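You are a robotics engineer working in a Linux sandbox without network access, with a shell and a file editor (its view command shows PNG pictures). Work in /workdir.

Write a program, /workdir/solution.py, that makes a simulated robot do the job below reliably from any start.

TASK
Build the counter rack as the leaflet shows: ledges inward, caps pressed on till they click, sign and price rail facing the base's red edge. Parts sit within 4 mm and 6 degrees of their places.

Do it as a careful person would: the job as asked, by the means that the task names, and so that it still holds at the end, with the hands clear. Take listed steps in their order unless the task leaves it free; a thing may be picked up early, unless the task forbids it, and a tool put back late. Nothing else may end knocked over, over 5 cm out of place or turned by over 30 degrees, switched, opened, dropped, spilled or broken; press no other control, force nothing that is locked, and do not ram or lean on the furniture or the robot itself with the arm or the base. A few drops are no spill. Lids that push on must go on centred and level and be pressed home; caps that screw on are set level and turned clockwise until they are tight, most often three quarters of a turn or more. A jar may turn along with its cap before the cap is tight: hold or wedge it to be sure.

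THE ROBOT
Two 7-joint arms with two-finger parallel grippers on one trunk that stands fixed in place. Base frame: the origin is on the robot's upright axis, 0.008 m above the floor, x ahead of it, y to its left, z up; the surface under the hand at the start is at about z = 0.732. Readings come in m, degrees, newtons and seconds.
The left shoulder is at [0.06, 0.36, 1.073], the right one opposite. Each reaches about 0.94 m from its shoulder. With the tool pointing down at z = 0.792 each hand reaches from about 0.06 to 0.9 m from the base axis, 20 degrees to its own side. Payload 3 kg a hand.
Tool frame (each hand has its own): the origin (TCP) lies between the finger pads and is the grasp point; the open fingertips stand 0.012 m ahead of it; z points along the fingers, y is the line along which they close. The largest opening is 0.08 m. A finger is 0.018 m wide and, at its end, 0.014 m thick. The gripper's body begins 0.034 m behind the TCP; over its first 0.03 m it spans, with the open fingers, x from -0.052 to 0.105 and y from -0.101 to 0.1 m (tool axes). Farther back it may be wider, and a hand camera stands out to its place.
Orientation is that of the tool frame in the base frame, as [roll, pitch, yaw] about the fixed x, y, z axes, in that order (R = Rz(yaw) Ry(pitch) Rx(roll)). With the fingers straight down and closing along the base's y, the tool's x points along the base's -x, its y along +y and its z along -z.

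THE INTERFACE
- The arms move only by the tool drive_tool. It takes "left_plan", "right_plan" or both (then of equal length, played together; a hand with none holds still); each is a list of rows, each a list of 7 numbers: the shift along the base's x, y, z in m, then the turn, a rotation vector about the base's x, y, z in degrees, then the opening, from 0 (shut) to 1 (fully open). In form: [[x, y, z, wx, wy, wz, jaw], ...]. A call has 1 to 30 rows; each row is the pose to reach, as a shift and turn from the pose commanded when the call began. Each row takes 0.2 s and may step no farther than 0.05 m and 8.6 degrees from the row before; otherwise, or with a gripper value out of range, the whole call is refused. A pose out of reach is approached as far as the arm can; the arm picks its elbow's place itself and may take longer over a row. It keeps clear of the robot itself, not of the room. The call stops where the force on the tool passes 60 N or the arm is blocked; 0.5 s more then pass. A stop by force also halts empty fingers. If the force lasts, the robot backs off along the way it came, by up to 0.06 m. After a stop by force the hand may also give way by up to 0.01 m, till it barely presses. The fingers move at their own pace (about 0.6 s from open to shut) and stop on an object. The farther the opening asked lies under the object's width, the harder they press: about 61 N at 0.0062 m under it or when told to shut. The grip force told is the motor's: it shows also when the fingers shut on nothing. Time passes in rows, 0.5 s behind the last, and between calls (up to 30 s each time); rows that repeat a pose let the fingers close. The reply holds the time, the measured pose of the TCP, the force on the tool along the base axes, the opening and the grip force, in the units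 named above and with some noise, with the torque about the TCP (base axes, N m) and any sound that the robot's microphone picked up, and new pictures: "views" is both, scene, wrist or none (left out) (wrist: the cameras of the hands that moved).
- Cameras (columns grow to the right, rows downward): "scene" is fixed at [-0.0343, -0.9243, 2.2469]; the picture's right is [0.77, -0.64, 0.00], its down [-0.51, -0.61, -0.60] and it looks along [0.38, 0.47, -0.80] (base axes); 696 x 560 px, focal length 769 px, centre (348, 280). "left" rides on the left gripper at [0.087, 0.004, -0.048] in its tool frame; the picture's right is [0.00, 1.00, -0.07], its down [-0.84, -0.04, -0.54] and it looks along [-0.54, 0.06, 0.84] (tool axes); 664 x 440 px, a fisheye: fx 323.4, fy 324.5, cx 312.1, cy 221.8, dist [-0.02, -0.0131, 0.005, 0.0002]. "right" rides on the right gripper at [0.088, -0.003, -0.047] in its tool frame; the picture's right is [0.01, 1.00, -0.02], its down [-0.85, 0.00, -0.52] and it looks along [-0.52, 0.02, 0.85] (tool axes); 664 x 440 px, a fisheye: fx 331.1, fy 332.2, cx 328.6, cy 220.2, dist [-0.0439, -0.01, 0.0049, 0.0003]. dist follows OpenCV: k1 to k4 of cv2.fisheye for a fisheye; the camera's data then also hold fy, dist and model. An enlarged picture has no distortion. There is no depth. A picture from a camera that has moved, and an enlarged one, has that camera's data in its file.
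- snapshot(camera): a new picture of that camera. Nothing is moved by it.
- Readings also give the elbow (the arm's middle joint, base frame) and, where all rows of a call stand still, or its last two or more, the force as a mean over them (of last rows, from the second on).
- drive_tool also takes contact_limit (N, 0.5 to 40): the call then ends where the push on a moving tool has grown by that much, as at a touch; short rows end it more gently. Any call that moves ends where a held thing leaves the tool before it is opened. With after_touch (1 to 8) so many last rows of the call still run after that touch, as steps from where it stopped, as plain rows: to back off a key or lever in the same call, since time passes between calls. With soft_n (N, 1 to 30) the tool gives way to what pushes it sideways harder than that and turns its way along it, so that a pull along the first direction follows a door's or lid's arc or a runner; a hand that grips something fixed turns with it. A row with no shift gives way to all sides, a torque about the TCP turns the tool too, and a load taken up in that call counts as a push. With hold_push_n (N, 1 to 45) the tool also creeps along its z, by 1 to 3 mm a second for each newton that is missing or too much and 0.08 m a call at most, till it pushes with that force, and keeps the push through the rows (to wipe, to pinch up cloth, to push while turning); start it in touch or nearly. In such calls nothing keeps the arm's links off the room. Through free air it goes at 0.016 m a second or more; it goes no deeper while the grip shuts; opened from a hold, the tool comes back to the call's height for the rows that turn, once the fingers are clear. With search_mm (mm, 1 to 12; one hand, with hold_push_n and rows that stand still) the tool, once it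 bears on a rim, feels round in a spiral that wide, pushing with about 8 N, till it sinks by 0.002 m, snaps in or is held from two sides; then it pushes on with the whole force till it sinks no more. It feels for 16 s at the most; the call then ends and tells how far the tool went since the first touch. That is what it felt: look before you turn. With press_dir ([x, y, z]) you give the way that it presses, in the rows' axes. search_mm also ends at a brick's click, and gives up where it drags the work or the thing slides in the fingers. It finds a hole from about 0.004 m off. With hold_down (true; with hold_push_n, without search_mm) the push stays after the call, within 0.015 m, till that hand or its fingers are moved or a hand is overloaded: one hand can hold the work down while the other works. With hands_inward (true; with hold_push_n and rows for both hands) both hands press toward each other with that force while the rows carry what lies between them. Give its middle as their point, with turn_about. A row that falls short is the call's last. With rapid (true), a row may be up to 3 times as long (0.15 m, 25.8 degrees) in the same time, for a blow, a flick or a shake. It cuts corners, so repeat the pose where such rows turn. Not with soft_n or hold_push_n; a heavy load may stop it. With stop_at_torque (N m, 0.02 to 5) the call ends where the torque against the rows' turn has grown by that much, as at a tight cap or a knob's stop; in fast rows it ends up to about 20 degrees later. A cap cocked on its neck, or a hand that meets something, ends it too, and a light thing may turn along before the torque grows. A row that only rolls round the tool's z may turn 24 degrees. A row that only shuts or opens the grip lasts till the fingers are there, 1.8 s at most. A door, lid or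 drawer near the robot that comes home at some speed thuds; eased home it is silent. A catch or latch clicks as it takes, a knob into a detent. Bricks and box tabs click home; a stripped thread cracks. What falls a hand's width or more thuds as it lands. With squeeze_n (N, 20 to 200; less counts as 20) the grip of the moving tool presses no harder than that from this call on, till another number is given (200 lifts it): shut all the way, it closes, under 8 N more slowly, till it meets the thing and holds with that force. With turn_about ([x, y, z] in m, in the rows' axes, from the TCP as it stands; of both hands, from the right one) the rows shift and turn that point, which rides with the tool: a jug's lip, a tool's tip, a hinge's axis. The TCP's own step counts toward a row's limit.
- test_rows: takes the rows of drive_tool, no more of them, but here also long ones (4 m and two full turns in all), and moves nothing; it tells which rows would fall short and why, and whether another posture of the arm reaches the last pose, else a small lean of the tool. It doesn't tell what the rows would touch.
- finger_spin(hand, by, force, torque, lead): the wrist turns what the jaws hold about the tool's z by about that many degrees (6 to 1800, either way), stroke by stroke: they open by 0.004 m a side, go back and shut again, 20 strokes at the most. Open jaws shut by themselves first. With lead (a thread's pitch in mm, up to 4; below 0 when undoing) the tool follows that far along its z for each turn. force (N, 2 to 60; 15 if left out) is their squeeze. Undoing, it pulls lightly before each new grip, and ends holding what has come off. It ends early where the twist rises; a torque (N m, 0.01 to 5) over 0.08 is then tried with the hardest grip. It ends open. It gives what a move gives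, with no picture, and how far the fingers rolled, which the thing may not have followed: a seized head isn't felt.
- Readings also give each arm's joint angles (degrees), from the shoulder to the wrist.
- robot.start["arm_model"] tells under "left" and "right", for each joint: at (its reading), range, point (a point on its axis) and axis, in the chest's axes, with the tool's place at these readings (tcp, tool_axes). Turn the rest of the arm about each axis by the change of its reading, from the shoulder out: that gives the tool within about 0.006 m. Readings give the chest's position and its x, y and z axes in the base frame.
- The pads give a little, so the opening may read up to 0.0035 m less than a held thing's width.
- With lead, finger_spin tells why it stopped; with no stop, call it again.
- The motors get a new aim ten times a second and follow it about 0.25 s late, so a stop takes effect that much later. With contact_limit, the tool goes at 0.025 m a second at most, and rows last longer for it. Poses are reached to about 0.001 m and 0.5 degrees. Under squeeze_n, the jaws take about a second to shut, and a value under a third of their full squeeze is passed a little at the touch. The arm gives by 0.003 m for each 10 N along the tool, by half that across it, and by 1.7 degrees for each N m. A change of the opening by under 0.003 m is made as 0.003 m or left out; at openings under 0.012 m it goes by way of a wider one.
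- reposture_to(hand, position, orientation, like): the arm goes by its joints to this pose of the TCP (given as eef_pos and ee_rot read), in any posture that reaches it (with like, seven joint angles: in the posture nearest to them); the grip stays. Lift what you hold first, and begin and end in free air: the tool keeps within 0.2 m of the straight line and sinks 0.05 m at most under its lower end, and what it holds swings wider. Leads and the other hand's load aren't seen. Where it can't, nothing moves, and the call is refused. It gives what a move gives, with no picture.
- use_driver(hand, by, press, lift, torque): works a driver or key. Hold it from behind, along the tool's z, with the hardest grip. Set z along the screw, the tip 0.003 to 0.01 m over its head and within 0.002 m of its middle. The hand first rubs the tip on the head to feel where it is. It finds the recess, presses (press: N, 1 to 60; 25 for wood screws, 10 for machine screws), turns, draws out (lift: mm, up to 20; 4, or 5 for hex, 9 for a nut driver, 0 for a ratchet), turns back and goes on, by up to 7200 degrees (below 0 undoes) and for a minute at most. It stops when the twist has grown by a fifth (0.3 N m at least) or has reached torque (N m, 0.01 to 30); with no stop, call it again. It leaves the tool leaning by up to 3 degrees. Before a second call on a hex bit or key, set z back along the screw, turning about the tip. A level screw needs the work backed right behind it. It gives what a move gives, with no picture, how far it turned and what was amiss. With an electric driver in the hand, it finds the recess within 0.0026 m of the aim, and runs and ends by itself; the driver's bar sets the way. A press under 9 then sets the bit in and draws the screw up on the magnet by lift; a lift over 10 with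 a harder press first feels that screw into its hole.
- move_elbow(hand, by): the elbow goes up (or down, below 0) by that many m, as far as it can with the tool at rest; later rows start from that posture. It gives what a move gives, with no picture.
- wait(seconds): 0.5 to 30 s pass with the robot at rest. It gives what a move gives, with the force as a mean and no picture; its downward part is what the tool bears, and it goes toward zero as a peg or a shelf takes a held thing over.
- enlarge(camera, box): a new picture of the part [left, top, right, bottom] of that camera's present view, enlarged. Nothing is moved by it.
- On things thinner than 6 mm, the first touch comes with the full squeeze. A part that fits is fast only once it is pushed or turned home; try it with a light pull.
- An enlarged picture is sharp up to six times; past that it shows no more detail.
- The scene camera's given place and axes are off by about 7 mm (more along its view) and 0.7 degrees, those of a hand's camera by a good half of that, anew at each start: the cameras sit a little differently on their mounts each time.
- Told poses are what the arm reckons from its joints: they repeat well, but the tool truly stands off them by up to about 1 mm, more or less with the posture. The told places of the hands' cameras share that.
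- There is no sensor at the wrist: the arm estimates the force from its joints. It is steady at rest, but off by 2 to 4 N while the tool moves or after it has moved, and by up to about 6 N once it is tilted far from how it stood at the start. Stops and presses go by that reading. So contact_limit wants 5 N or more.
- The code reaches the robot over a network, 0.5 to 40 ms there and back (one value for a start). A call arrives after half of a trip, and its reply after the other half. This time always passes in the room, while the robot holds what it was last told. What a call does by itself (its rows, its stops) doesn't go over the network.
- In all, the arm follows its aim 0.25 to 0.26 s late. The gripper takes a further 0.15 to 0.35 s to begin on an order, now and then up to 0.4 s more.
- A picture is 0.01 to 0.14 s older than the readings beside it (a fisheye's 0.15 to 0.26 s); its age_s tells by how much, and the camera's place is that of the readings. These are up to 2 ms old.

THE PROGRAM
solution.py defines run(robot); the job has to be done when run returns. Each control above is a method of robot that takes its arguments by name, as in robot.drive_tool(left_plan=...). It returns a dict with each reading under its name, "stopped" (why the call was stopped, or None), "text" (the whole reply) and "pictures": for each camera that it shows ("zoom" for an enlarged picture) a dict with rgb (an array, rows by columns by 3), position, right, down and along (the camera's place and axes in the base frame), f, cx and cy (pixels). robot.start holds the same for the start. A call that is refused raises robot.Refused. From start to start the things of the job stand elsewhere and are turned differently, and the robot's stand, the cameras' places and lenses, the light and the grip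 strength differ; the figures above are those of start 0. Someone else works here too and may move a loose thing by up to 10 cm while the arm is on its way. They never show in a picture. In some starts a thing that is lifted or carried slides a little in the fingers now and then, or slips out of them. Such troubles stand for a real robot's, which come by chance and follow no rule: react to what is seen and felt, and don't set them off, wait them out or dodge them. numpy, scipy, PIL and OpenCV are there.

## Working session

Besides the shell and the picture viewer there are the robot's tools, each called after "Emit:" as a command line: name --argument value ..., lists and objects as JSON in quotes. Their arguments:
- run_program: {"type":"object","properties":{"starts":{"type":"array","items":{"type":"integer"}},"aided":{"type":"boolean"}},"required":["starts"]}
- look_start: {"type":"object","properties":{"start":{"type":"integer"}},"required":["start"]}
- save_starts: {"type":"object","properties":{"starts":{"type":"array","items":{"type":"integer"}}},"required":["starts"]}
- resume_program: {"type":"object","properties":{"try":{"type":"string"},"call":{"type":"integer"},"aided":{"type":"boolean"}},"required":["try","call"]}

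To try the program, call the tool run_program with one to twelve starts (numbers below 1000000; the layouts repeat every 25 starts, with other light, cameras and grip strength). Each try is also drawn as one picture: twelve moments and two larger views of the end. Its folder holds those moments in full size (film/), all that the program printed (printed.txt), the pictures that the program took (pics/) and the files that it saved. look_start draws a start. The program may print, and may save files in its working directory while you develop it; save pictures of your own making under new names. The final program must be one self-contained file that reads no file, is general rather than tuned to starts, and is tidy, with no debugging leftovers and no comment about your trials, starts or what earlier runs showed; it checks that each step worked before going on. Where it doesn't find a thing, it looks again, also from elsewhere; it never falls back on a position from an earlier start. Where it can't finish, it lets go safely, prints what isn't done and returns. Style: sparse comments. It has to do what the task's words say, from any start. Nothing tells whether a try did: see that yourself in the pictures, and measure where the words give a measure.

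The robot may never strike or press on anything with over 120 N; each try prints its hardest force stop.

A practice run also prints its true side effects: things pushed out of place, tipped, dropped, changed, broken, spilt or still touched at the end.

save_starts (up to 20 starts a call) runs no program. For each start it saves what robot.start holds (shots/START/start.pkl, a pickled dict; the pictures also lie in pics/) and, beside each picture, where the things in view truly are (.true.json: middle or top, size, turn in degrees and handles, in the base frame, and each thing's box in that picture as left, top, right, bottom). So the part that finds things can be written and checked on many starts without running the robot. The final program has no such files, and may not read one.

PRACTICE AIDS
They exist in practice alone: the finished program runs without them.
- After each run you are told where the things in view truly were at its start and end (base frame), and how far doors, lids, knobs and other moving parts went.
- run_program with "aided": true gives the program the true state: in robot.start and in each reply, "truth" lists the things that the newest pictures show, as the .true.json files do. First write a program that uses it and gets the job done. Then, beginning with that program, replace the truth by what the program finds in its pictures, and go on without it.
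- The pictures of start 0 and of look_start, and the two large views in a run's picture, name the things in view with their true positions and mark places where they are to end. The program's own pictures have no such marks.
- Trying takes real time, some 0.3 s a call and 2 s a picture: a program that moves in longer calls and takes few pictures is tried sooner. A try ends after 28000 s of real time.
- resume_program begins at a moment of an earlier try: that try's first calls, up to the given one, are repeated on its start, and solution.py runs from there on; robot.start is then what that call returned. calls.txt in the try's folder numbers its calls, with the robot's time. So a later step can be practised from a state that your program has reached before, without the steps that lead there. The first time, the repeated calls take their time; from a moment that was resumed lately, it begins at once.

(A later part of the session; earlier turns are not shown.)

```bash
cd /workdir && sed -n 1,580p solution.py
```

```text
"""Builds the counter rack: posts, two tiers of beams and boards, caps, price rail and sign."""
import contextlib
import functools
import itertools
import re
from collections import defaultdict, namedtuple

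import cv2
import numpy as np
from numpy.linalg import inv
from scipy import ndimage
from scipy.optimize import linear_sum_assignment
from scipy.sparse.csgraph import dijkstra
from scipy.spatial import ConvexHull, KDTree
from scipy.spatial.transform import Rotation

MM = 1e-3
HANDS = ("left", "right")
EX, EY, EZ = np.eye(3)


class Trouble(Exception):
    """A step did not work."""


# ---------------------------------------------------------------- poses

def pose(rot=None, at=(0, 0, 0)):
    T = np.eye(4)
    if rot is not None:
        T[:3, :3] = rot
    T[:3, 3] = at
    return T


def shift(x=0.0, y=0.0, z=0.0):
    return pose(at=(x, y, z))


def turn(axis, degrees):
    return pose(Rotation.from_rotvec(np.asarray(axis) * np.radians(degrees)).as_matrix())


def twist(v):
    """Pose from a shift (m) and a rotation vector (rad)."""
    return pose(cv2.Rodrigues(np.array(v[3:6], float))[0], v[:3])


def apply(T, points):
    return np.asarray(points) @ T[:3, :3].T + T[:3, 3]


def rotvec(R):
    return Rotation.from_matrix(R).as_rotvec()


def apart(A, B):
    """Distance (m) and angle (degrees) between two poses."""
    cos = (np.trace(A[:3, :3].T @ B[:3, :3]) - 1) / 2
    return np.linalg.norm(A[:3, 3] - B[:3, 3]), np.degrees(np.arccos(np.clip(cos, -1, 1)))


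def yaw_of(T):
    return np.degrees(np.arctan2(T[1, 0], T[0, 0]))


def tilt_of(T):
    return np.degrees(np.arccos(np.clip(T[2, 2], -1, 1)))


def upright(x, y, z, yaw):
    return shift(x, y, z) @ turn(EZ, yaw)


def raised(T, by):
    return shift(z=by) @ T


def wrap(angle, period=360):
    return (angle + period / 2) % period - period / 2


def first(items):
    return items[0]


def unit(v):
    return v / np.maximum(np.linalg.norm(v, axis=-1, keepdims=True), 1e-12)


# ---------------------------------------------------------------- cameras

def sample(image, uv):
    """Bilinear lookup of any array of pixel positions."""
    flat = np.asarray(uv, np.float32).reshape(-1, 2)
    n = len(flat)
    flat = np.concatenate([flat, np.zeros((1024 - n % 1024, 2), np.float32)]).reshape(-1, 1024, 2)
    out = cv2.remap(image, flat, None, cv2.INTER_LINEAR, borderMode=cv2.BORDER_REPLICATE)
    return out.reshape((-1,) + image.shape[2:])[:n].reshape(uv.shape[:-1] + image.shape[2:])


class View:
    """A picture with its camera, and the state of the hand that carried the camera."""

    def __init__(self, picture, hand=None, tool=None, width=0.08, screws=np.zeros((7, 6))):
        self.rgb = np.ascontiguousarray(picture["rgb"])
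        axes = np.stack([picture[k] for k in ("right", "down", "along")], axis=1)
        u, _, vt = np.linalg.svd(axes)
        self.told = pose(u @ vt, picture["position"])
        self.f = np.array([picture["f"], picture.get("fy", picture["f"])])
        self.c = np.array([picture["cx"], picture["cy"]]) - 0.25
        self.dist = picture["dist"] if picture.get("model") == "fisheye" else None
        self.size = np.array(self.rgb.shape[1::-1])
        self.hand, self.tool, self.width, self.screws = hand, tool, width, screws
        self.cache, self.blockers = {}, []
        self.correct(np.eye(4))

    def correct(self, mount, offsets=np.zeros(7)):
        self.pose = twist(offsets @ self.screws) @ self.told @ mount
        self.eye = self.pose[:3, 3]

    def project(self, points):
        p = (np.asarray(points) - self.eye) @ self.pose[:3, :3]
        if self.dist is None:
            return p[..., :2] / np.maximum(p[..., 2:], 1e-4) * self.f + self.c
        r = np.maximum(np.linalg.norm(p[..., :2], axis=-1, keepdims=True), 1e-9)
        return p[..., :2] / r * self._bend(np.arctan2(r, p[..., 2:])) * self.f + self.c

    def _bend(self, angle):
        return angle * np.polyval([*self.dist[::-1], 1], np.minimum(angle, 1.5) ** 2)

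    def rays(self, uv):
        q = (np.asarray(uv, float) - self.c) / self.f
        if self.dist is not None:
            r = np.maximum(np.linalg.norm(q, axis=-1, keepdims=True), 1e-9)
            angles = np.linspace(0, 1.4, 1400)
            q = q / r * np.tan(np.interp(r, self._bend(angles), angles))
        return unit(np.concatenate([q, np.ones_like(q[..., :1])], axis=-1)) @ self.pose[:3, :3].T

    def on_level(self, uv, z):
        d = self.rays(uv)
        return self.eye + d * (z - self.eye[2]) / np.minimum(d[..., 2:], -1e-3)

    def inside(self, uv, margin=3):
        ok = np.all((uv > margin) & (uv < self.size - 1 - margin), axis=-1)
        if self.dist is not None:
            ok &= np.linalg.norm((uv - self.c) / self.f, axis=-1) < 0.95
        return ok


class Chart:
    """A grid that is level in its frame, x along its rows and y along its columns, to lay pictures out on."""

    def __init__(self, low, high, step, frame=np.eye(4)):
        self.low, self.step, self.frame = np.array(low[:2], float), step, frame
        self.shape = tuple(np.ceil((np.array(high[:2]) - self.low) / step).astype(int))
        self.xy = self.place(np.stack(np.indices(self.shape)[::-1], axis=-1))

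    def place(self, uv):
        return self.low + np.asarray(uv)[..., ::-1] * self.step

    def pixel(self, xy):
        return ((np.asarray(xy)[..., :2] - self.low) / self.step)[..., ::-1]

    def draw(self, view, z, image=None):
        """The picture as if all it shows lay at height z, and where it is valid."""
        lens = np.array([[view.f[0], 0, view.c[0]], [0, view.f[1], view.c[1]], [0, 0, 1]])
        T = inv(view.pose) @ self.frame @ shift(*self.low, z)
        H = lens @ (T[:3, [1, 0, 3]] * (self.step, self.step, 1))

        def warp(image, H):
            return cv2.warpPerspective(image, H, self.shape[::-1], flags=cv2.INTER_LINEAR | cv2.WARP_INVERSE_MAP)

        valid = warp(clear_part(view), np.diag([0.25, 0.25, 1]) @ H) == 255
        valid &= np.arange(self.shape[0])[:, None] * H[2, 1] + H[2, 2] > -np.arange(self.shape[1]) * H[2, 0]
        return warp(view.rgb if image is None else image, H), valid


def behind_hand(view, points):
    """Which points the camera's own gripper hides."""
    if view.tool is None:
        return np.zeros(points.shape[:-1], bool)
    to_tool = inv(view.tool)
    eye = apply(to_tool, view.eye)
    d = (apply(to_tool, points) - eye).astype(np.float32)
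    d[np.abs(d) < 1e-7] = 1e-7
    w = view.width / 2
    boxes = [((-0.03, -0.105, -0.1), (0.023, 0.105, -0.033))]
    for side in (-1, 1):
        boxes.append(((-0.0105, side * (w - 0.0015), -0.012), (0.0105, side * (w + 0.017), 0.0135)))
        boxes.append(((-0.013, side * (w + 0.004), -0.04), (0.013, side * (w + 0.03), -0.004)))
    hidden = np.zeros(points.shape[:-1], bool)
    for a, b in boxes:
        ta, tb = np.float32(a - eye) / d, np.float32(b - eye) / d
        enter, leave = np.minimum(ta, tb).max(-1), np.maximum(ta, tb).min(-1)
        hidden |= (enter < leave) & (enter < 1) & (leave > 0)
    return hidden


def clear_part(view):
    """Where the gripper leaves the picture free, at a quarter of its size."""
    if "clear" not in view.cache:
        uv = 4 * np.stack(np.indices(view.size[::-1] // 4)[::-1], axis=-1)
        clear = view.inside(uv, 0) & ~behind_hand(view, view.eye + view.rays(uv))
        view.cache["clear"] = clear.astype(np.uint8) * 255
    return view.cache["clear"]


def white_balance(view):
    """Gains that take out the camera's colour cast, going by the off-white of its gripper's fingers."""
    spots = [(0.0105, side * (view.width / 2 + y * MM), z * MM)
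             for side in (-1, 1) for y in range(9, 16) for z in range(-20, -7)]
    white = np.median(sample(view.rgb, view.project(apply(view.tool, spots))), axis=0) + 1
    return np.array([1.04, 1.0, 0.88]) * white[1] / white


def log_colour(rgb):
    """Redness, blueness and brightness, each as a logarithm."""
    r, g, b = np.moveaxis(np.log(np.asarray(rgb, np.float32) + 12), -1, 0)
    return np.stack([r - g, b - g, (r + g + b) / 3], axis=-1)


def wood_colour(colours):
    warm = colours[(colours[..., 0] - colours[..., 1] > 0.28) & (colours[..., 0] > 0.02)]
    return np.median(warm if len(warm) > 100 else colours.reshape(-1, 3), axis=0)


# ---------------------------------------------------------------- shapes

def box(x, y, z, bevel=0.0):
    """Corners of a box; a single number is a half size about zero."""
    spans = np.array([(-k, k) if np.isscalar(k) else k for k in (x, y, z)], float)
    signs = np.array(list(itertools.product((-1, 1), repeat=3)))
    corners = spans.mean(1) + signs * np.abs(spans[:, 1] - spans[:, 0]) / 2
    if not bevel:
        return corners
    return np.concatenate([corners - signs * bevel * (1 - axis) for axis in np.eye(3)])


def prism(outline, span, axis):
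    """Corners of an outline drawn out along an axis."""
    return np.concatenate([np.insert(np.array(outline, float), axis, k, axis=1) for k in span])


def drum(radius, span, axis):
    return prism([radius * turn(EZ, angle)[:2, 0] for angle in range(15, 360, 30)], span, axis)


def skin(corners):
    """Points spread over a convex piece's surface."""
    spacing = np.clip(np.median(np.ptp(corners, axis=0)) / 12, 3.5 * MM, 10 * MM)
    points = []
    for triangle in corners[ConvexHull(corners).simplices]:
        n = int(min(np.linalg.norm(np.ptp(triangle, axis=0)) / spacing * 2, 150)) + 1
        i, j = np.triu_indices(n + 1)
        points.append(np.stack([i, j - i, n - j], axis=1) @ triangle / n)
    points = np.concatenate(points)
    middle, size = corners.mean(0), np.ptp(corners, axis=0)
    points = points[np.argsort(-(((points - middle) / size) ** 4).sum(1))]
    return points[np.unique(np.floor((points - middle) / spacing), axis=0, return_index=True)[1]]


class Kind:
    """Convex pieces, given in mm. The first piece has the tint and is the one searched for."""

    def __init__(self, name, pieces, tint=None, turns=(0,), print_at=None):
        self.name, self.pieces, self.tint, self.print_at = name, [piece * MM for piece in pieces], tint, print_at
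        self.symmetries = [turn(EZ, angle) for angle in turns]
        self.corners, self.middle = np.concatenate(self.pieces), self.pieces[0].mean(0)
        ends, sides, widths, planes, masses, offset = [], [], [], [], [], 0
        for piece in self.pieces:
            hull = ConvexHull(piece)
            planes.append(np.unique(hull.equations.round(7) + 0.0, axis=0))
            masses.append(hull.volume)
            for a, neighbours in enumerate(hull.neighbors):
                for k, b in enumerate(neighbours):
                    normals = hull.equations[[a, b], :3]
                    if a < b and normals[0] @ normals[1] < 0.999:
                        pair = np.delete(hull.simplices[a], k)
                        rest = piece - piece[pair[0]]
                        away = np.linalg.norm(np.cross(rest, unit(rest[pair[1]])), axis=1)
                        widths.append([away[np.abs(rest @ n) < 1e-6].max() for n in normals])
                        ends.append(offset + pair)
                        sides.append(normals)
            offset += len(piece)
        self.planes = np.concatenate(planes).astype(np.float32)
        self.starts = np.cumsum([0] + [len(p) for p in planes[:-1]])
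        self.low, self.high = self.corners.min(0), self.corners.max(0)
        self.centre = np.average([piece.mean(0) for piece in self.pieces], 0, masses)
        self.length = np.eye(3)[np.argmax(np.ptp(self.pieces[0], axis=0))]
        self.radius = np.linalg.norm(self.corners - self.centre, axis=1).max()
        self.skin = np.concatenate([skin(piece) for piece in self.pieces])
        middles, (a, b) = self.corners[np.array(ends)].mean(1), np.swapaxes(sides, 0, 1) * 0.1 * MM
        rooted = self.gaps(middles + a + b) < 0
        real = rooted | (np.minimum(self.gaps(middles + a - b), self.gaps(middles - a + b)) > 0)
        self.ends, self.sides, self.widths, self.rooted = (np.array(k)[real] for k in (ends, sides, widths, rooted))

    def gaps(self, points):
        """At least how far each point is outside the shape."""
        heights = self.planes[:, :3] @ np.float32(points).T + self.planes[:, 3:]
        return np.min([part.max(0) for part in np.split(heights, self.starts[1:])], axis=0)

    def resting_poses(self):
        """The ways it can lie on a level top, its middle over the origin and its length along x."""
        planes = np.unique(ConvexHull(self.corners).equations.round(6) + 0.0, axis=0)
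        normals, depths = planes[:, :3], -planes[:, :3] @ self.centre - planes[:, 3]
        length, poses = self.length, []
        for k in np.argsort(normals[:, 2]):
            y = unit(np.cross(-normals[k], length if abs(normals[k] @ length) < 0.7 else np.roll(length, 1)))
            T = pose(np.array([np.cross(y, -normals[k]), y, -normals[k]]))
            tipped = normals[k] + 0.14 * np.vstack([T[:2, :3], -T[:2, :3]])
            if not poses or np.all(np.argmax(tipped @ normals.T / depths, axis=1) == k):
                poses.append(shift(*-apply(T, self.middle)[:2], -apply(T, self.corners)[:, 2].min()) @ T)
        return poses

    def hides(self, eye, points, grow=0.0):
        """Which of the points the shape hides from the eye."""
        d = (points - eye).astype(np.float32)
        result = np.zeros(len(d), bool)
        d[d == 0] = 1e-9
        a, b = (self.low - abs(grow) - eye) / d, (self.high + abs(grow) - eye) / d
        near = np.minimum(a, b).max(1) < np.maximum(a, b).min(1)
        if near.any():
            slope = d[near] @ self.planes[:, :3].T
            slope[slope == 0] = 1e-12
            t = np.float32(grow - self.planes[:, :3] @ eye - self.planes[:, 3]) / slope
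            enter = np.maximum.reduceat(np.where(slope < 0, t, 0), self.starts, axis=1)
            leave = np.minimum.reduceat(np.where(slope > 0, t, np.inf), self.starts, axis=1)
            result[near] = (enter < np.minimum(leave, 1)).any(1)
        return result


def base_pieces():
    wall = np.array([(half, side * half, z) for side in (-1, 1)
                     for half, z in ((13.3, 12), (13.3, 42), (11.2, 42), (9.25, 39.5), (9.25, 12))])
    return [box((-96, -86.5), 140, (0, 14.3), 1.2), box(95, 140, (0, 12), 1.5),
            *(apply(upright(70 * i, 115 * j, 0, yaw), wall) for i, j in CORNERS for yaw in QUARTERS)]


def post_pieces():
    pockets = []
    for z in TIERS:
        pockets.append(box((8, 19), 5.3, (z - 3, z)))
        for side in (-1, 1):
            outline = ((5.3, 0), (5.3, 14.5), (4.7, 14.5), (2.8, 11), (2.8, 0))
            pockets.append(prism([(side * y, z + up) for y, up in outline], (8, 19), 0))
    shaft = np.concatenate([box(9, 9, (0, 172.5)), box(7.7, 7.7, (1, 173.8))])
    return [shaft, *pockets, *(apply(turn(EZ, 90), piece) for piece in pockets)]


def beam_pieces(half):
    return [box(half, 2.5, (0, 24), 0.75), box(half - 16, (1.5, 13.5), (0, 2.8))]


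def channel_pieces(half):
    return [box(half, 5.8, (13, 16)), box(half, (2.8, 5.8), (0, 13)), box(half, (-5.8, -2.8), (0, 13))]


def hand_pieces():
    """The gripper without its fingers, in the tool's frame, with its camera on a rod."""
    cube = apply(shift(92.3, 0, -66) @ turn(EY, -34.3), box(12, 12, 12))
    rod = apply(shift(28.5, 0, -94.6) @ turn(EY, -21.8), box((0, 70), 5, 5))
    return [np.concatenate([box(20, 101, (-35, -34)), box(29, 101, (-106, -95))]), box((-52, -20), 30, (-85, -45.5)),
            cube, rod, drum(47, (-300, -106), 2), box((0, 62), (-62, 0), (-150, -112), 8)]


CORNERS = ((-1, -1), (1, -1), (1, 1), (-1, 1))
QUARTERS = (0, 90, 180, 270)
TIERS = (48, 138)
BASE = Kind("base", base_pieces(), "red")
POST = Kind("post", post_pieces(), "pale")
LONG = Kind("long beam", beam_pieces(105), "blue")
SHORT = Kind("short beam", beam_pieces(60), "orange")
BOARD = Kind("board", [prism([(i * x, j * y) for i, j in CORNERS for x, y in ((108.5, 54.5), (99.5, 63.5))], (0, 5), 2),
                       box(6, 40, (1, 35), 1)], "brown", (0, 180))
CAP = Kind("cap", [np.concatenate([box(11.6, 11.6, (0, 14.3)), box(9.9, 9.9, (1, 16))])], "black", QUARTERS)
RAIL = Kind("price rail", [box(80, (-5.8, -0.8), (16, 26)), *channel_pieces(80), box(79, (-6.1, -5.5), (4, 24.1))],
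            "green", print_at=14)
RAIL.middle = RAIL.centre
SIGN = Kind("sign", [box(85, 2, (16, 66)), *channel_pieces(70)], "yellow", print_at=41)
LEAFLET = Kind("leaflet", [box((-8, 0), 214, (0, 320))])
POST_STAND = Kind("post stand", [box(52, 52, (0, 12))])
POST_CUP = Kind("post stand", [box(14, 14, (-1, 25))])
SIGN_STAND = Kind("sign stand", [box(106, 26, (-18, -10)), box(89, 2.5, (-10, 13))])
# The right arm's last links about their common joint, grown for the elbow's sway; the left arm mirrors them.
WRIST = Kind("wrist", [np.concatenate([drum(60, (-66, 54), 1), box((0, 88), 48, (-85, 50))])])
FOREARM = Kind("forearm", [np.concatenate([drum(66, (-66, 136), 1), drum(68, (260, 380), 2),
                                           box(40, (0, 122), (0, 150))])])
HAND = Kind("hand", hand_pieces())
FINGER = Kind("finger", [prism([(0, 12), (14, 12), (15, -2), (0, -2)], (-9, 9), 0),
                         prism([(0, -2), (15, -2), (25, -20), (25, -36), (0, -36)], (-10.5, 10.5), 0)])


class Thing:
    def __init__(self, kind, at, scale=1.0):
        self.kind, self.pose, self.scale = kind, at, scale
        self.lost, self.vain_searches, self.credit, self.home, self.taken_from = False, 0, 0.0, at, at

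    def world(self, points):
        return apply(self.pose, np.asarray(points) * self.scale)

    def local(self, points):
        return apply(inv(self.pose), points) / self.scale

    def hides(self, eye, points, grow=0.0):
        return self.kind.hides(self.local(eye), self.local(points), grow)

    def moved(self, at):
        return Thing(self.kind, at, self.scale)

    def turned(self, axis, degrees):
        """The thing turned about one of its own axes through its middle."""
        middle = pose(at=self.kind.middle * self.scale)
        return self.moved(self.pose @ middle @ turn(axis, degrees) @ inv(middle))

    def frame(self, x=0.0, y=0.0, z=0.0, yaw=0.0):
        """A pose on the thing, given in the mm of its kind."""
        return self.pose @ upright(*np.array([x, y, z]) * MM * self.scale, yaw)

    @property
    def in_stand(self):
        offset = np.abs(self.pose - self.home)[:3, 3]
        return self.kind in (POST, RAIL, SIGN) and tilt_of(self.pose) < 8 and np.all(offset < (0.06, 0.06, 6 * MM))

    @property
    def centre(self):
        return self.world(self.kind.centre)

    @property
    def middle(self):
        return self.world(self.kind.middle)

    @property
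    def radius(self):
        return self.kind.radius * self.scale

    @property
    def corners(self):
        return self.world(self.kind.corners)


# ---------------------------------------------------------------- fitting shapes to pictures

def in_sight(view, points, others=(), grow=0.3 * MM):
    seen = view.inside(view.project(points), 6)
    seen[seen] = ~behind_hand(view, points[seen])
    rays = unit(points - view.eye)
    for other in [*others, *view.blockers]:
        toward = other.centre - view.eye
        close = seen & ((rays @ toward) ** 2 > toward @ toward - (other.radius + 2 * grow) ** 2)
        if close.any():
            seen[close] = ~other.hides(view.eye, points[close], grow)
    return seen


class Marks:
    """Points on those edges of a thing that a view should show."""

    def __init__(self, view, thing, others=(), spacing=7, narrowest=0):
        self.view, kind = view, thing.kind
        eye = thing.local(view.eye)
        a, b = kind.corners[kind.ends.T]
        facing = np.einsum("nkj,nj->nk", kind.sides, unit(eye - (a + b) / 2))
        reach = np.maximum(np.minimum(*(np.linalg.norm(k - eye, axis=1) for k in (a, b))), 0.05)
        pixels = np.linalg.norm(np.cross(b - a, unit(eye - (a + b) / 2)), axis=1) / reach * view.f[0]
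        crease = (kind.widths * facing).min(1) / reach * view.f[0] > narrowest
        count = np.where(crease | (facing.prod(1) < 0), np.round(pixels / spacing), 0).astype(int)
        edge = np.repeat(np.arange(len(a)), count)
        part = (np.arange(len(edge)) - np.repeat(np.cumsum(count) - count, count) + 0.5) / count[edge]
        local = a[edge] + (b - a)[edge] * part[:, None]
        points = thing.world(local)
        stand = SIGN_STAND if kind in (SIGN, RAIL) else None
        keep = in_sight(view, points, [other for other in others if other is not thing and other.kind is not stand])
        keep[keep] = ~thing.hides(view.eye, points[keep], -0.05 * MM)
        self.edge, self.local, points = edge[keep], local[keep], points[keep]
        self.uv = view.project(points)
        self.along = unit(view.project(thing.world(self.local + unit(b - a)[self.edge] * 1e-4)) - self.uv)
        self.across = self.along[:, ::-1] * (1, -1)
        self.depth = np.linalg.norm(points - view.eye, axis=1)
        self.step = ((facing.min(1) < 0) & ~kind.rooted)[self.edge]

    def search(self, reach):
        """Finds up to three likely places of each edge in the picture, with their worth."""
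        steps = np.arange(-2 * reach - 2, 2 * reach + 3) / 2
        line = self.uv[:, None] + self.across[:, None] * steps[:, None]
        colours = sum(sample(toned(self.view), line + k * self.along[:, None]) / 400 for k in (-2.1, -0.7, 0.7, 2.1))
        slope = np.linalg.norm(colours[:, 2:] - colours[:, :-2], axis=2)
        before, here, after = slope[:, :-2], slope[:, 1:-1], slope[:, 2:]
        worth = np.where((here > before) & (here >= after), np.maximum(here - 1.5, 0) / (here + 8), 0)
        worth[~self.step] *= 0.5
        fine = (after - before) / np.maximum(2 * (2 * here - before - after), 1e-6)
        offsets = (np.arange(here.shape[1]) + np.clip(fine, -1, 1)) / 2 - reach
        best = np.argsort(-worth * (1 - 0.3 * np.abs(offsets) / reach), axis=1)[:, :3]
        self.worth, self.offsets = (np.take_along_axis(k, best, axis=1) for k in (worth, offsets))
        return self

    def shifts(self, points):
        return ((self.view.project(points) - self.uv) * self.across).sum(1)


def toned(view):
    """The picture with even grain in darks and lights, in hundredths."""
    if "toned" not in view.cache:
        view.cache["toned"] = np.uint16(cv2.GaussianBlur(2200 * np.sqrt(view.rgb.astype(np.float32) + 10), (0, 0), 0.7))
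    return view.cache["toned"]


def settle(marks, shifts, x, spread, widths):
    """Robust Gauss-Newton steps toward the found edges; widths are in pixels, from coarse to fine."""
    worth, offsets = (np.concatenate([getattr(m, k) for m in marks]) for k in ("worth", "offsets"))
    start, base = x.copy(), shifts(x)
    slopes = np.stack([(shifts(x + 1e-5 * d) - base) / 1e-5 for d in np.eye(len(x))], axis=1)
    for width in widths:
        miss = offsets - (base + slopes @ (x - start))[:, None]
        pull = worth ** 2 * np.exp(-0.5 * (miss / width[:, None]) ** 2)
        weight = pull / (pull.sum(1, keepdims=True) + 0.004) * worth / (2.5 * width[:, None]) ** 2
        stiffness = slopes.T @ (slopes * weight.sum(1, keepdims=True)) + np.diag(spread ** -2.0)
        x = x + np.linalg.solve(stiffness, slopes.T @ (weight * miss).sum(1) - x / spread ** 2)
    return x


def fit(views, things, arrange, spread, others=(), slack=4 * MM):
    """Tunes the numbers that `arrange` turns into the things' poses, until their edges match the views."""
    spread = np.array(spread, float)
    x = np.zeros(len(spread))
    scene = list(dict.fromkeys([*things, *others]))
    for stage in [slack * 0.5 ** k for k in range(6) if slack * 0.5 ** k > 1.2 * MM] + [0.8 * MM, 0.4 * MM]:
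        arrange(x)
        pairs = [(t, Marks(v, t, scene, narrowest=4 * (stage < MM))) for v in views for t in things]
        pairs = [(t, m) for t, m in pairs if len(m.uv)]
        if not pairs:
            break
        sizes = [np.maximum(stage * m.view.f[0] / m.depth, 1.6) for _, m in pairs]
        marks = [m.search(int(min(np.median(size) + 2, 60))) for (_, m), size in zip(pairs, sizes)]

        def shifts(x):
            arrange(x)
            return np.concatenate([m.shifts(t.world(m.local)) for t, m in pairs])

        x = settle(marks, shifts, x, spread, [np.concatenate(sizes) * k for k in np.geomspace(0.7, 0.25, 8)])
    arrange(x)


def edges_found(views, things, others=(), within=0.5 * MM):
    """How much of the things' edges the views bear out, and how much they should."""
    total = count = 0
    for view, thing in itertools.product(views, things):
        m = Marks(view, thing, others)
        if m.step.any():
            size = np.maximum(within * view.f[0] / m.depth, 1.0)
            m.search(int(np.median(size) + 2))
            found = (np.minimum(m.worth / 0.25, 1) * np.exp(-0.5 * (m.offsets / size[:, None]) ** 4)).max(1)
            weight = m.step / np.bincount(m.edge)[m.edge] ** 0.6
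            total, count = total + found @ weight, count + weight.sum()
    return total, count


def support(views, things, others=()):
    """How well the views bear out the things' edges (0 to 1)."""
    total, count = edges_found(views, things, others)
    return total / (count + 0.5)


LEVEL = (10, 10, 0, 0, 0, 10)


def fit_together(views, things, freedom, others, slack, about):
    """Fits things as one body and returns its motion; freedom is the likely mm and degrees on the axes of `about`."""
    spread = np.array(freedom) * ([MM] * 3 + [np.radians(1)] * 3)
    free = np.flatnonzero(spread)
    poses = [thing.pose for thing in things]

    def arrange(x):
        motion = about @ twist(x @ np.eye(6)[free]) @ inv(about)
        for thing, T in zip(things, poses):
            thing.pose = motion @ T

    fit(views, things, arrange, spread[free], others, slack)
    return things[0].pose @ inv(poses[0])
```

```bash
cd /workdir && sed -n 580,1080p solution.py
```

```text
def fit_pose(views, thing, freedom=LEVEL, others=(), slack=4 * MM, about=None):
    fit_together(views, [thing], freedom, others, slack, pose(at=thing.centre) if about is None else about)


# ---------------------------------------------------------------- finding things

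def ramp(value, none, full):
    return np.clip((value - none) / (full - none), 0, 1)


def tint_map(view, tint):
    """How well each pixel has the tint, from 0 to 255."""
    if tint not in view.cache:
        colour = log_colour(cv2.GaussianBlur(view.rgb, (0, 0), 0.7))
        red, blue, _ = np.moveaxis(colour, -1, 0)
        redder, bluer, lighter = np.moveaxis(colour - wood_colour(colour[::6, ::6]), -1, 0)
        neutral = ramp(np.abs(red), 0.35, 0.2) * ramp(np.abs(blue), 0.45, 0.28)
        view.cache[tint] = np.uint8(255 * {
            "red": lambda: ramp(red, 0.45, 0.7) * ramp(redder, 0.25, 0.5),
            "orange": lambda: ramp(redder - 0.4 * bluer, 0.1, 0.27) * ramp(redder, -0.03, 0.1),
            "yellow": lambda: ramp(bluer, -0.12, -0.4) * ramp(redder, 0.4, 0.2),
            "green": lambda: ramp(red, 0, -0.3) * ramp(blue, 0.1, -0.1),
            "blue": lambda: ramp(blue - red, 0.15, 0.45) * ramp(blue, 0.05, 0.2),
            "black": lambda: neutral * ramp(lighter, -0.15, -0.45),
            "pale": lambda: neutral * ramp(lighter, -0.4, -0.05),
            "brown": lambda: ramp(red - blue, 0.2, 0.35) * ramp(red - blue, 1.9, 1.6),
        }[tint]())
        if tint in ("green", "yellow"):
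            view.cache[tint] = cv2.dilate(view.cache[tint], np.ones((int(view.f[0] / 200) * 2 + 1,) * 2))
    return view.cache[tint]


def tint_field(chart, views, z, tint):
    """The share of the views that show the tint at each place of a level."""
    laid = [chart.draw(view, z, tint_map(view, tint)) for view in views]
    return sum(image * valid / 255 for image, valid in laid) / np.maximum(sum(valid * 1.0 for _, valid in laid), 1)


def edge_field(chart, views, z):
    """Edges that the views agree on at a level, as complex numbers with twice their normal's angle."""
    total, count = 0, 0
    for view in views:
        sigma = 0.4 * chart.step * view.f[0] / max(view.eye[2] - z, 0.1)
        image, valid = chart.draw(view, z, cv2.GaussianBlur(toned(view) / np.float32(100), (0, 0), sigma))
        dx, dy = cv2.Sobel(image, -1, 0, 1), cv2.Sobel(image, -1, 1, 0)
        edges = ((dx + 1j * dy) ** 2).sum(-1)
        valid = ndimage.binary_erosion(valid)
        total, count = total + valid * edges / (np.abs(edges) + 90 ** 2), count + valid * 1.0
    return ndimage.gaussian_filter(total / np.maximum(count, min(len(views), 2)), 0.6)


def rectangles(chart, views, z, size, tint, count):
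    """The likeliest places of a level rectangle with this tint, each with its score."""
    member, edges = tint_field(chart, views, z, tint), edge_field(chart, views, z)
    if min(size) > 0.04:
        member = member * ramp(ndimage.uniform_filter(np.abs(edges), 5), 0.2, 0.0)
    half = np.array(size) / 2
    spread = [np.linspace(-k, k, int(np.clip(k / (4 * MM), 1, 7)) * 2 + 1)[1::2] for k in half]
    core = np.array(list(itertools.product(spread[0], spread[1][::3])))
    sides = [[(k, side * half[1]) for k in spread[0]] for side in (-1, 1)]
    sides += [[(side * half[0], k) for k in spread[1]] for side in (-1, 1)]
    weights = np.repeat(np.sqrt(half) * (-1, 1), 2) / (2 * np.sqrt(half).sum())
    cells = np.argwhere(ndimage.maximum_filter(member, 3 + int(min(half) / chart.step)) > 0.35)
    cells = cells[(cells % (1 + (min(size) > 0.04)) == 0).all(1)]
    score, best = np.zeros(len(cells)), np.zeros(len(cells))

    def read(field, points, angle):
        offsets = np.round(np.array(points) @ turn(EZ, angle)[:2, :2].T / chart.step).astype(int)
        return field.take((cells @ (chart.shape[1], 1))[:, None] + offsets @ (chart.shape[1], 1), mode="clip").mean(1)

    for angle in np.arange(0, 180, np.degrees(1.5 * chart.step / max(half))):
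        outline = sum(w * read(edges, side, angle) for w, side in zip(weights, sides))
        value = (0.1 + (outline * np.exp(-2j * np.radians(angle))).real) * read(member, core, angle) ** 2
        best[value > score], score = angle, np.maximum(score, value)
    found = []
    while len(found) < count and score.max(initial=0) > 0.03:
        k = np.argmax(score)
        T = upright(*chart.place(cells[k, ::-1]), 0, best[k])
        found.append((score[k], T))
        score[np.all(np.abs((cells - cells[k]) * chart.step @ T[:2, :2]) < half + 6 * MM, axis=1)] = 0
    return found


def print_vote(view, thing, others):
    front, faces = unit(thing.middle - view.eye) @ thing.pose[:3, 1], thing.kind.pieces[0][:, 1]
    y = faces.min() if front > 0 else faces.max()
    line = thing.world([(x, y, thing.kind.print_at * MM) for x in np.linspace(-0.06, 0.06, 80)])
    seen = in_sight(view, line, others)
    if seen.sum() <= 40 or abs(front) < 0.25:
        return 0.0
    shade = np.log(sample(view.rgb, view.project(line[seen]))[:, 1] + 12.0)
    return front * (2 * ramp(np.percentile(np.abs(shade[2:] - shade[:-2]), 70), 0.04, 0.11) - 1)


def hollow_vote(view, cap, others):
    inward = unit(cap.centre - view.eye) @ cap.pose[:3, 2]
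    end = cap.world([np.array([x, y, 16 * (inward < 0)]) * MM for x, y in itertools.product(range(-7, 8), repeat=2)])
    if abs(inward) < 0.3 or not in_sight(view, end, others).all():
        return 0.0
    dark, light = np.percentile(sample(toned(view), view.project(end)).mean(1), (5, 95))
    return inward * (2 * ramp(light / dark, 1.08, 1.26) - 1)


def ledge_vote(view, beam, others):
    """Goes by colour, as the beam's shadow can have the outline of a ledge."""
    strip = [(x * beam.kind.high[0], y * MM, 3.4 * MM) for x in np.linspace(-0.7, 0.7, 30) for y in (6, 9, 12)]
    vote = 0.0
    for sign, guess in ((1, beam), (-1, beam.turned(EZ, 180))):
        points = guess.world(strip)
        seen = in_sight(view, points, [*others, guess])
        if seen.sum() < 25:
            return 0.0
        vote += sign * sample(tint_map(view, beam.kind.tint), view.project(points[seen])).mean() / 255
    return vote * (abs(vote) > 0.25)


def faces_right(views, thing, others=()):
    """False if the views show the thing's print, hollow or ledge on the side that should be plain."""
    vote = {CAP: hollow_vote, RAIL: print_vote, SIGN: print_vote, LONG: ledge_vote, SHORT: ledge_vote}.get(thing.kind)
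    return not vote or sum(vote(view, thing, [other for other in others if other is not thing]) for view in views) >= 0


def best_views(views, thing, others=(), count=5):
    """The views that show most of the thing."""
    points = thing.world(thing.kind.skin[::len(thing.kind.skin) // 40])
    others = [other for other in others if other is not thing]
    worth = [in_sight(v, points, others).mean() ** 2 * v.f[0] / np.linalg.norm(v.eye - thing.centre) for v in views]
    return [views[k] for k in np.argsort(worth)[::-1][:count] if worth[k] > 0]


def overlap(a, b):
    if np.linalg.norm(a.centre - b.centre) > a.radius + b.radius:
        return False
    return (b.kind.gaps(b.local(a.world(a.kind.skin))) < 1.5 * MM).mean() > 0.25


def likeliest(views, guesses, others, favour=0.0):
    """The support of the guess with most evidence for it, and that guess; the first one may be favoured by a share."""
    if not guesses:
        return 0.0, None
    total, count = np.transpose([edges_found(views, [guess], others) for guess in guesses])
    evidence = total - 0.55 * count
    evidence[0] += favour * abs(evidence[0])
    k = np.argmax(evidence)
    return total[k] / (count[k] + 0.5), guesses[k]


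def best_fit(views, guesses, freedom=LEVEL, others=(), slack=4 * MM, about=None, favour=0.0):
    for guess in guesses:
        fit_pose(views, guess, freedom, others, slack, about)
    return likeliest(views, [guess for guess in guesses if faces_right(views, guess, others)] or guesses, others, favour)


def locate(chart, views, kind, scale, level, count=1, others=(), least=0.55):
    """Up to `count` things of a kind that stand upright on a level."""
    main = kind.pieces[0] * scale
    size, rest = np.ptp(main, axis=0)[:2], shift(*-main.mean(0)[:2], level)
    yaws = QUARTERS[::1 if np.ptp(size) < MM else 2]
    found, tries = [], 0
    for score, T in rectangles(chart, views, level + main[:, 2].max(), size, kind.tint, count + 20):
        if tries > count + 5 or len(found) == count and found[-1][0] > score * (0.95 - 0.8 * least):
            break
        known = [*others, *(thing for _, thing in found)]
        guesses = [Thing(kind, T @ turn(EZ, yaw) @ rest, scale) for yaw in yaws[:len(yaws) // len(kind.symmetries)]]
        if any(overlap(guesses[0], other) for other in known):
            continue
        near, tries = best_views(views, guesses[0], known), tries + 1
        jogged = [guess.moved(T @ shift(x * MM, y * MM) @ inv(T) @ guess.pose) for guess in guesses
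                  for x, y in ((0, 0), (7, 0), (-7, 0), (0, 4), (0, -4))]
        for guess in jogged:
            fit_pose(near, guess, others=known)
        worth, thing = likeliest(near, [guess for guess in jogged if faces_right(views, guess, known)], known)
        if worth > least and not any(overlap(thing, other) for other in known):
            found = sorted([*found, (score * (worth - 0.8 * least), thing)], key=first, reverse=True)[:count]
    return [thing for _, thing in found]


def size_up(views, base, level):
    """Fits the base's place and the scale that all parts share."""
    for slack in (10 * MM, 2 * MM):
        T, scale = upright(*base.pose[:2, 3], level, yaw_of(base.pose)), base.scale

        def arrange(x):
            base.pose, base.scale = T @ twist([x[0], x[1], 0, 0, 0, x[2]]), scale + x[3]

        fit(best_views(views, base, count=8), [base], arrange, (0.01, 0.01, 0.1, 0.05), slack=slack)


def find_leaflet(views, base):
    """The leaflet's board behind the base: the leaning plane on which the views agree about its print."""
    greys = [np.log(np.float32(view.rgb).mean(2) + 12) for view in views]
    prints = [np.tanh(25 * (cv2.GaussianBlur(grey, (0, 0), 3) - cv2.GaussianBlur(grey, (0, 0), 12))) for grey in greys]

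    def lay_out(foot, images):
        chart = Chart((0.04, -0.56), (0.2, 0.56), 4 * MM, foot @ turn(EY, -90))
        shades, valid = map(np.array, zip(*(chart.draw(view, 0, image) for view, image in zip(views, images))))
        return shades * valid, valid, chart.xy[0, :, 1]

    def agreement(foot):
        shades, valid, _ = lay_out(foot, prints)
        return ((shades.sum(0) ** 2 - (shades ** 2).sum(0)) / (valid.sum(0) + 2)).sum()

    foot = max((upright(base.corners[:, 0].max() + x, 0, base.pose[2, 3], yaw) @ turn(EY, 30)
                for x in np.arange(0.01, 0.22, 5 * MM) for yaw in range(-18, 19, 2)), key=agreement)
    shades, valid, y = lay_out(foot, greys)
    brightness = np.percentile(shades.sum(0) / np.maximum(valid.sum(0), 1), 90, axis=0)
    rise = ndimage.gaussian_filter1d(brightness, 1.5, order=1) * ndimage.binary_erosion(brightness > 0, iterations=8)
    widths = y - y[:, None]
    i, j = np.unravel_index(np.argmax((rise[:, None] - rise) * (np.abs(widths - 0.42) < 0.08)), widths.shape)
    return Thing(LEAFLET, foot @ shift(y=(y[i] + y[j]) / 2), widths[i, j] / 0.42)


def find_bench(views, level, things):
    """The bench top with its near, left and right sides."""
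    chart = Chart((0.36, -0.9), (0.85, 0.9), 3 * MM)
    edges = edge_field(chart, views, level)
    used = np.concatenate([thing.corners[:, :2] for thing in things])

    def side(yaw):
        normal = turn(EZ, yaw)[:2, 0]
        start = (used @ normal).max() + 3 * MM
        bins = np.clip((chart.xy @ normal - start) / chart.step + 1, 0, 130).astype(int)
        strength = ndimage.mean((edges * np.exp(-2j * np.radians(yaw))).real, bins, np.arange(1, bins.max() - 1))
        strength[np.bincount(bins.ravel())[1:-2] < 120] = 0
        return strength.max(), [*normal, start + chart.step * np.argmax(strength > 0.5 * strength.max())]

    yaw = max(np.arange(168, 192, 0.4), key=lambda yaw: side(yaw)[0])
    return Bench(level, [side(yaw + k)[1] for k in (0, 90, -90)])


# ---------------------------------------------------------------- calibration

def wooden(view, image):
    """Where a laid-out picture has the colour of the bench."""
    wood = wood_colour(log_colour(view.rgb[::6, ::6]))
    colour = log_colour(cv2.GaussianBlur(image, (0, 0), 1.5))
    return np.all(np.abs(colour - wood) < (0.18, 0.18 + 0.3 * abs(wood[1]), 0.8), axis=-1)


def grain(chart, view, z, things):
    """The bench's grain at even contrast, and where it shows."""
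    image, valid = chart.draw(view, z)
    valid = np.uint8(valid & wooden(view, image))
    for thing in things:
        rays = thing.corners - view.eye
        shadow = view.eye + rays * (z - view.eye[2]) / np.minimum(rays[:, 2:], -0.02)
        cv2.fillConvexPoly(valid, cv2.convexHull(np.int32(chart.pixel(shadow))), 0)
    valid = np.float32(cv2.erode(valid, np.ones((11, 11), np.uint8)))

    def blur(a, sigma):
        return cv2.GaussianBlur(a * valid, (0, 0), sigma) / (cv2.GaussianBlur(valid, (0, 0), sigma) + 1e-4)

    grey = np.log(np.float32(image) @ np.float32([0.3, 0.5, 0.2]) + 10)
    fine = blur(grey, 1.0) - blur(grey, 4)
    return np.int8(np.clip(25 * valid * fine / np.sqrt(blur(fine ** 2, 7) + 1e-5), -127, 127).round()), valid > 0


def match_grain(chart, a, b, reach, half=20):
    """Patches of one laid-out picture found in another: both places and a weight matrix."""
    image_a, image_b = np.float32(a[0]), np.float32(b[0])
    both = cv2.blur(np.float32(a[1] & b[1]), (2 * half + 1,) * 2)
    r = half + reach
    found = []
    for v, u in itertools.product(*(range(r, n - r, 3 * half // 2) for n in chart.shape)):
        if both[v, u] < 0.7:
            continue
        patch = image_a[v - half:v + half + 1, u - half:u + half + 1]
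        score = cv2.matchTemplate(image_b[v - r:v + r + 1, u - r:u + r + 1], patch, cv2.TM_CCOEFF_NORMED)
        _, best, _, (i, j) = cv2.minMaxLoc(score)
        if best < 0.65 or not (0 < i < 2 * reach and 0 < j < 2 * reach):
            continue
        s = score[j - 1:j + 2, i - 1:i + 2].astype(float)
        cross = (s[2, 2] + s[0, 0] - s[0, 2] - s[2, 0]) / 4
        curve = -np.array([[s[1, 0] + s[1, 2] - 2 * best, cross], [cross, s[0, 1] + s[2, 1] - 2 * best]])
        values, axes = np.linalg.eigh(curve)
        if values[0] < 0.002:
            continue
        fine = np.linalg.solve(curve, [(s[1, 2] - s[1, 0]) / 2, (s[2, 1] - s[0, 1]) / 2])
        weight = (axes * np.minimum(values / 0.15, 1) ** 0.6).T[:, ::-1]
        found.append((chart.place([(u, v), fine + (u + i - reach, v + j - reach)]), weight))
    return found


class Calibration:
    """Camera mounts, joint offsets and bench height that make the bench's grain agree between views."""

    PRIOR = np.tile([4 * MM] * 3 + [np.radians(0.4)] * 3 + [np.radians(0.035)] * 7, len(HANDS))

    def __init__(self, level):
        self.values = np.append(0 * self.PRIOR, level)

    @property
    def level(self):
        return self.values[-1]

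    def errors(self, hand):
        own = self.values[:-1].reshape(len(HANDS), -1)[HANDS.index(hand)]
        return twist(own[:6]), own[6:]

    def improve(self, views, chart, reach, spread, things=()):
        laid = [grain(chart, view, self.level, things) for view in views]
        found = [(pair, *match) for pair in itertools.combinations(range(len(views)), 2)
                 for match in match_grain(chart, laid[pair[0]], laid[pair[1]], reach)]
        if len(found) < 10 * len(views):
            raise Trouble("the bench shows too little grain to check the cameras by")
        seen_by, places, weights = (np.array(k) for k in zip(*found))
        cameras = np.array([view.pose for view in views])[seen_by]
        rays = np.insert(places, 2, self.level, 2) - cameras[..., :3, 3]
        rays = np.einsum("nkji,nkj->nki", cameras[..., :3, :3], rays)
        known = len(self.values)
        prior = np.concatenate([self.PRIOR, [1], np.tile([0.15 * MM] * 3 + [4e-4] * 3, len(views))])
        x = np.append(self.values, np.zeros(6 * len(views)))
        for width in spread * np.array([20, 10, 6, 3, 2, 1.5, 1, 1, 1]):
            twists = np.zeros((len(views), len(x), 6))
            for k, view in enumerate(views):
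                axes, row = view.pose[:3, :3].T, 13 * HANDS.index(view.hand)
                own = np.block([[axes, 0 * axes], [np.cross(view.eye, axes), axes]])
                twists[k, row:row + 13] = np.vstack([own, view.screws])
                twists[k, known + 6 * k:known + 6 * k + 6] = own
            twists[:, known - 1, 2] = -1
            cameras = np.array([view.pose for view in views])[seen_by]
            d, eyes = np.einsum("nkij,nkj->nki", cameras[..., :3, :3], rays), cameras[..., :3, 3]
            spots = eyes + d * (self.level - eyes[..., 2:]) / d[..., 2:]
            miss = np.einsum("nij,nj->ni", weights, spots[:, 0, :2] - spots[:, 1, :2])
            slopes = np.zeros((len(miss), 2, len(views), 6))
            for k, sign in enumerate((1, -1)):
                along = np.concatenate([weights, -weights @ (d[:, k, :2] / d[:, k, 2:])[..., None]], axis=2)
                slopes[np.arange(len(miss)), :, seen_by[:, k]] = sign * np.dstack(
                    [along, np.cross(spots[:, k, None], along)])
            trust = np.repeat(1 / (width + (miss ** 2).sum(1) / (4 * width)), 2)
            slopes = trust[:, None] * slopes.reshape(len(trust), -1) @ np.concatenate(twists, axis=1).T
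            x -= np.linalg.solve(slopes.T @ slopes + np.diag(prior ** -2),
                                 slopes.T @ (trust * miss.ravel()) + x / prior ** 2)
            self.values = x[:known]
            for view, own in zip(views, x[known:].reshape(-1, 6)):
                mount, offsets = self.errors(view.hand)
                view.correct(mount @ twist(own), offsets)


# ---------------------------------------------------------------- finding things that lie anyhow

class Palette:
    """The colours that the things, the bench and the room beyond it have in this light."""

    SHRINK = 3

    def __init__(self, views, things, bench):
        self.bench, samples = bench, defaultdict(list)
        self.woods = {hand: np.median([wood_colour(log_colour(v.rgb[::6, ::6])) for v in views if v.hand == hand], axis=0)
                      for hand in HANDS}
        for view in views:
            colours, layers = self.colours(view), self.layers(view, things)
            tops = np.max(list(layers.values()), axis=0)
            for name, layer in layers.items():
                samples[name].append(colours[ndimage.binary_erosion(layer == tops)])
        samples = {name: np.concatenate(found)[::sum(map(len, found)) // 600 + 1] for name, found in samples.items()}
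        # Turned to the light, the rail's label is as white as the leaflet's paper.
        samples[RAIL.name] = [*samples[RAIL.name], *sorted(samples[LEAFLET.name], key=lambda colour: -colour[2])[:40]]
        self.trees = {name: KDTree(found) for name, found in samples.items()}

    def colours(self, view):
        small = cv2.resize(view.rgb, None, fx=1 / self.SHRINK, fy=1 / self.SHRINK, interpolation=cv2.INTER_AREA)
        return (log_colour(small) - self.woods[view.hand]) / (0.04, 0.05, 0.4)

    def layers(self, view, things, height=np.max):
        """For each kind, a shrunk picture of how high it stands where it should show."""
        shape = np.int32(np.round(view.size[::-1] / self.SHRINK))
        ground = view.on_level(self.SHRINK * np.stack(np.indices(shape)[::-1], axis=-1) + 1, self.bench.level)
        on_bench = (self.bench.margin(ground) > 6 * MM) & (ground[..., 0] < 1.05)
        layers = defaultdict(lambda: np.zeros(shape), bench=on_bench * MM, room=~on_bench * MM)
        pieces = [(thing.kind.name, thing.world(piece)) for thing in things for piece in thing.kind.pieces]
        for name, piece in sorted(pieces, key=lambda k: height(k[1][:, 2])):
            if np.any((piece - view.eye) @ view.pose[:3, 2] > 0.01):
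                uv = np.clip((view.project(piece) - 1) / self.SHRINK, -1e4, 1e4)
                cv2.fillConvexPoly(layers[name], cv2.convexHull(np.int32(uv.round())), height(piece[:, 2]))
        return layers

    def likeness(self, name, colours):
        return (self.trees[name].query(colours, [4], eps=0.3, distance_upper_bound=9)[0][..., 0] + 0.4) ** -3

    def votes(self, view, kind, things):
        """For each pixel: whether it looks more like the kind than like what should show there, and that one's heights."""
        colours, layers = self.colours(view), self.layers(view, [*things, *view.blockers])
        tops, feet = (np.max(list(k.values()), axis=0) for k in (layers, self.layers(view, things, np.min)))
        wanted, expected = self.likeness(kind.name, colours), np.full(tops.shape, 0.008)
        for name, layer in layers.items():
            near = ndimage.binary_dilation(layer, iterations=2)
            expected[near] = np.maximum(expected[near], self.likeness(name, colours[near]))
        return cv2.resize(np.float32(np.dstack([(wanted - expected) / (wanted + expected), tops, feet])), view.size)


class Haze:
    """How much the views speak for a thing of a kind, besides the known ones, at each point over the bench."""

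    def __init__(self, palette, chart, views, kind, known):
        self.step, self.level = chart.step, palette.bench.level
        self.low = np.append(chart.low, self.level - chart.step)
        levels = self.low[2] + np.arange(0, 0.27, chart.step)
        total, count = np.zeros((2, len(levels), *chart.shape), np.float32)
        for view in views:
            votes = palette.votes(view, kind, known)
            for k, z in enumerate(levels):
                laid, valid = chart.draw(view, z, votes)
                vote, top, foot = np.moveaxis(laid, 2, 0)
                valid &= np.where(vote > 0, foot - 2 * MM, top) < z
                total[k] += valid * np.minimum(vote, 2 * vote)
                count[k] += valid
        inner = np.moveaxis((total - 1) / (count + 1), 0, 2)[1:-1, 1:-1, 1:-1]
        self.field = np.pad(inner, 1, constant_values=-2)

    def at(self, points):
        cells = np.clip(np.rint((points - self.low) / self.step).astype(int), 0, np.array(self.field.shape) - 1)
        return self.field[cells[..., 0], cells[..., 1], cells[..., 2]]

    def depth(self, thing):
        return self.at(thing.world(0.95 * thing.kind.skin + 0.05 * thing.kind.centre)).mean()

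    def guesses(self, kind, scale, count):
        """Unlike poses in which the thing lies deepest in the haze, found by trial and error."""
        dice = np.random.default_rng(0)
        points = 0.95 * scale * (dice.choice(kind.skin, 70) - kind.centre)
        cells = np.argwhere(self.field > min(0.5 * self.field.max(), self.field.max() - 0.1))
        places = self.low + self.step * dice.choice(cells, (250, 1))
        attitudes = np.tile(np.eye(3), (250, 1, 1, 1))
        for spread in np.geomspace(2, 0.03, 22):
            turns = Rotation.from_rotvec(spread * dice.normal(size=(30, 3)) * dice.random((30, 3))).as_matrix()
            shifts = dice.normal(size=(30, 3)) * dice.random((30, 1)) * (2 * MM + 0.3 * min(spread, 0.5) * kind.radius)
            places = np.hstack([places, places + shifts])
            attitudes = np.hstack([attitudes, attitudes @ turns])
            worth = self.at(places[:, :, None] + points @ attitudes.swapaxes(2, 3)).mean(2)
            best = np.arange(len(worth))[:, None], worth.argmax(1)[:, None]
            places, attitudes = places[best], attitudes[best]
        found = []
        for k in np.argsort(-worth.max(1)):
            guess = Thing(kind, pose(attitudes[k, 0], places[k, 0]) @ pose(at=-scale * kind.centre), scale)
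            if len(found) < count and all(np.abs(guess.corners - other.corners).max() > 0.012 for other in found):
                found.append(guess)
        return found


def lookalikes(thing):
    """The poses in which the thing fills much the same space."""
    if thing.kind is CAP:
        return [thing.turned(EX, roll) for roll in QUARTERS] + [thing.turned(EY, pitch) for pitch in (90, 270)]
    yaws = QUARTERS if thing.kind is POST else (0, 180)
    upended = [thing.turned(EX, 180)]
    if thing.kind is POST:
        upended.append(thing.moved(thing.frame(z=sum(TIERS) + 11.5) @ turn(EX, 180)))
    return [guess.turned(EZ, yaw) for guess in (thing, *upended) for yaw in yaws]


def at_rest(thing, level):
    """The poses in which the thing would lie flat in much the same place: on the level, if it is that low."""
    found = []
    axes = thing.pose[:3, :3].T
    heading = min(axes, key=lambda axis: abs(axis[2])) if thing.kind is CAP else thing.kind.length @ axes
    for rest, yaw in itertools.product(thing.kind.resting_poses(), QUARTERS if thing.kind is CAP else (0, 180)):
        T = upright(*thing.middle[:2], level, yaw + np.degrees(np.arctan2(heading[1], heading[0])))
        guess = thing.moved(T @ pose(rest[:3, :3], rest[:3, 3] * thing.scale))
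        above = thing.centre[2] - guess.centre[2]
        found.append(guess.moved(raised(guess.pose, above * (above > 7 * MM))))
    return found


ANYHOW = (5, 5, 5, 15, 15, 15)


def hunt(haze, views, thing, known, hints=()):
    """The likeliest pose of a thing in the haze, and how well the views bear it out."""
    kind = thing.kind
    guesses = haze.guesses(kind, thing.scale, 8)
    hints = [hint for hint in map(thing.moved, hints) if haze.depth(hint) > haze.depth(guesses[0]) - 0.5]
    views = best_views(views, guesses[0], known)

    def fitted(guesses, slack=4 * MM, freedom=ANYHOW):
        for guess in guesses:
            guess = guess.moved(guess.pose)
            fit_pose(views, guess, freedom, known, slack)
            yield guess

    def best_of(*guesses):
        return likeliest(views, [k for k in guesses if k.corners[:, 2].min() > haze.level - 4 * MM] or guesses, known)

    nudged = [hint.moved(hint.pose @ shift(y=by * MM)) for hint in hints for by in range(-12, 13, 3)]
    _, best = best_of(*fitted(guesses + hints, 6 * MM), *fitted(nudged, 1.5 * MM))
    for _ in range(2):
        rolled = [best.turned(kind.length, roll) for roll in (-40, -20, 20, 40)]
        slid = [best.moved(best.pose @ pose(at=by * MM * kind.length)) for by in (-14, -7, 7, 14)]
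        jogged = [best.moved(pose(at=by * MM * axis) @ best.pose) for by in (-6, 6) for axis in np.eye(3)]
        flat = at_rest(best, haze.level)
        _, best = best_of(best, *fitted(lookalikes(best) + rolled + slid + jogged + flat), *fitted(flat, freedom=LEVEL))
    guesses = [best, *fitted(lookalikes(best))]
    worth, best = best_of(*[guess for guess in guesses if faces_right(views, guess, known)] or guesses)
    best.pose = raised(best.pose, max(haze.level - best.corners[:, 2].min(), 0))
    return worth + 0.6 * min(haze.depth(best) + 0.2, 0), best


# ---------------------------------------------------------------- arms
```

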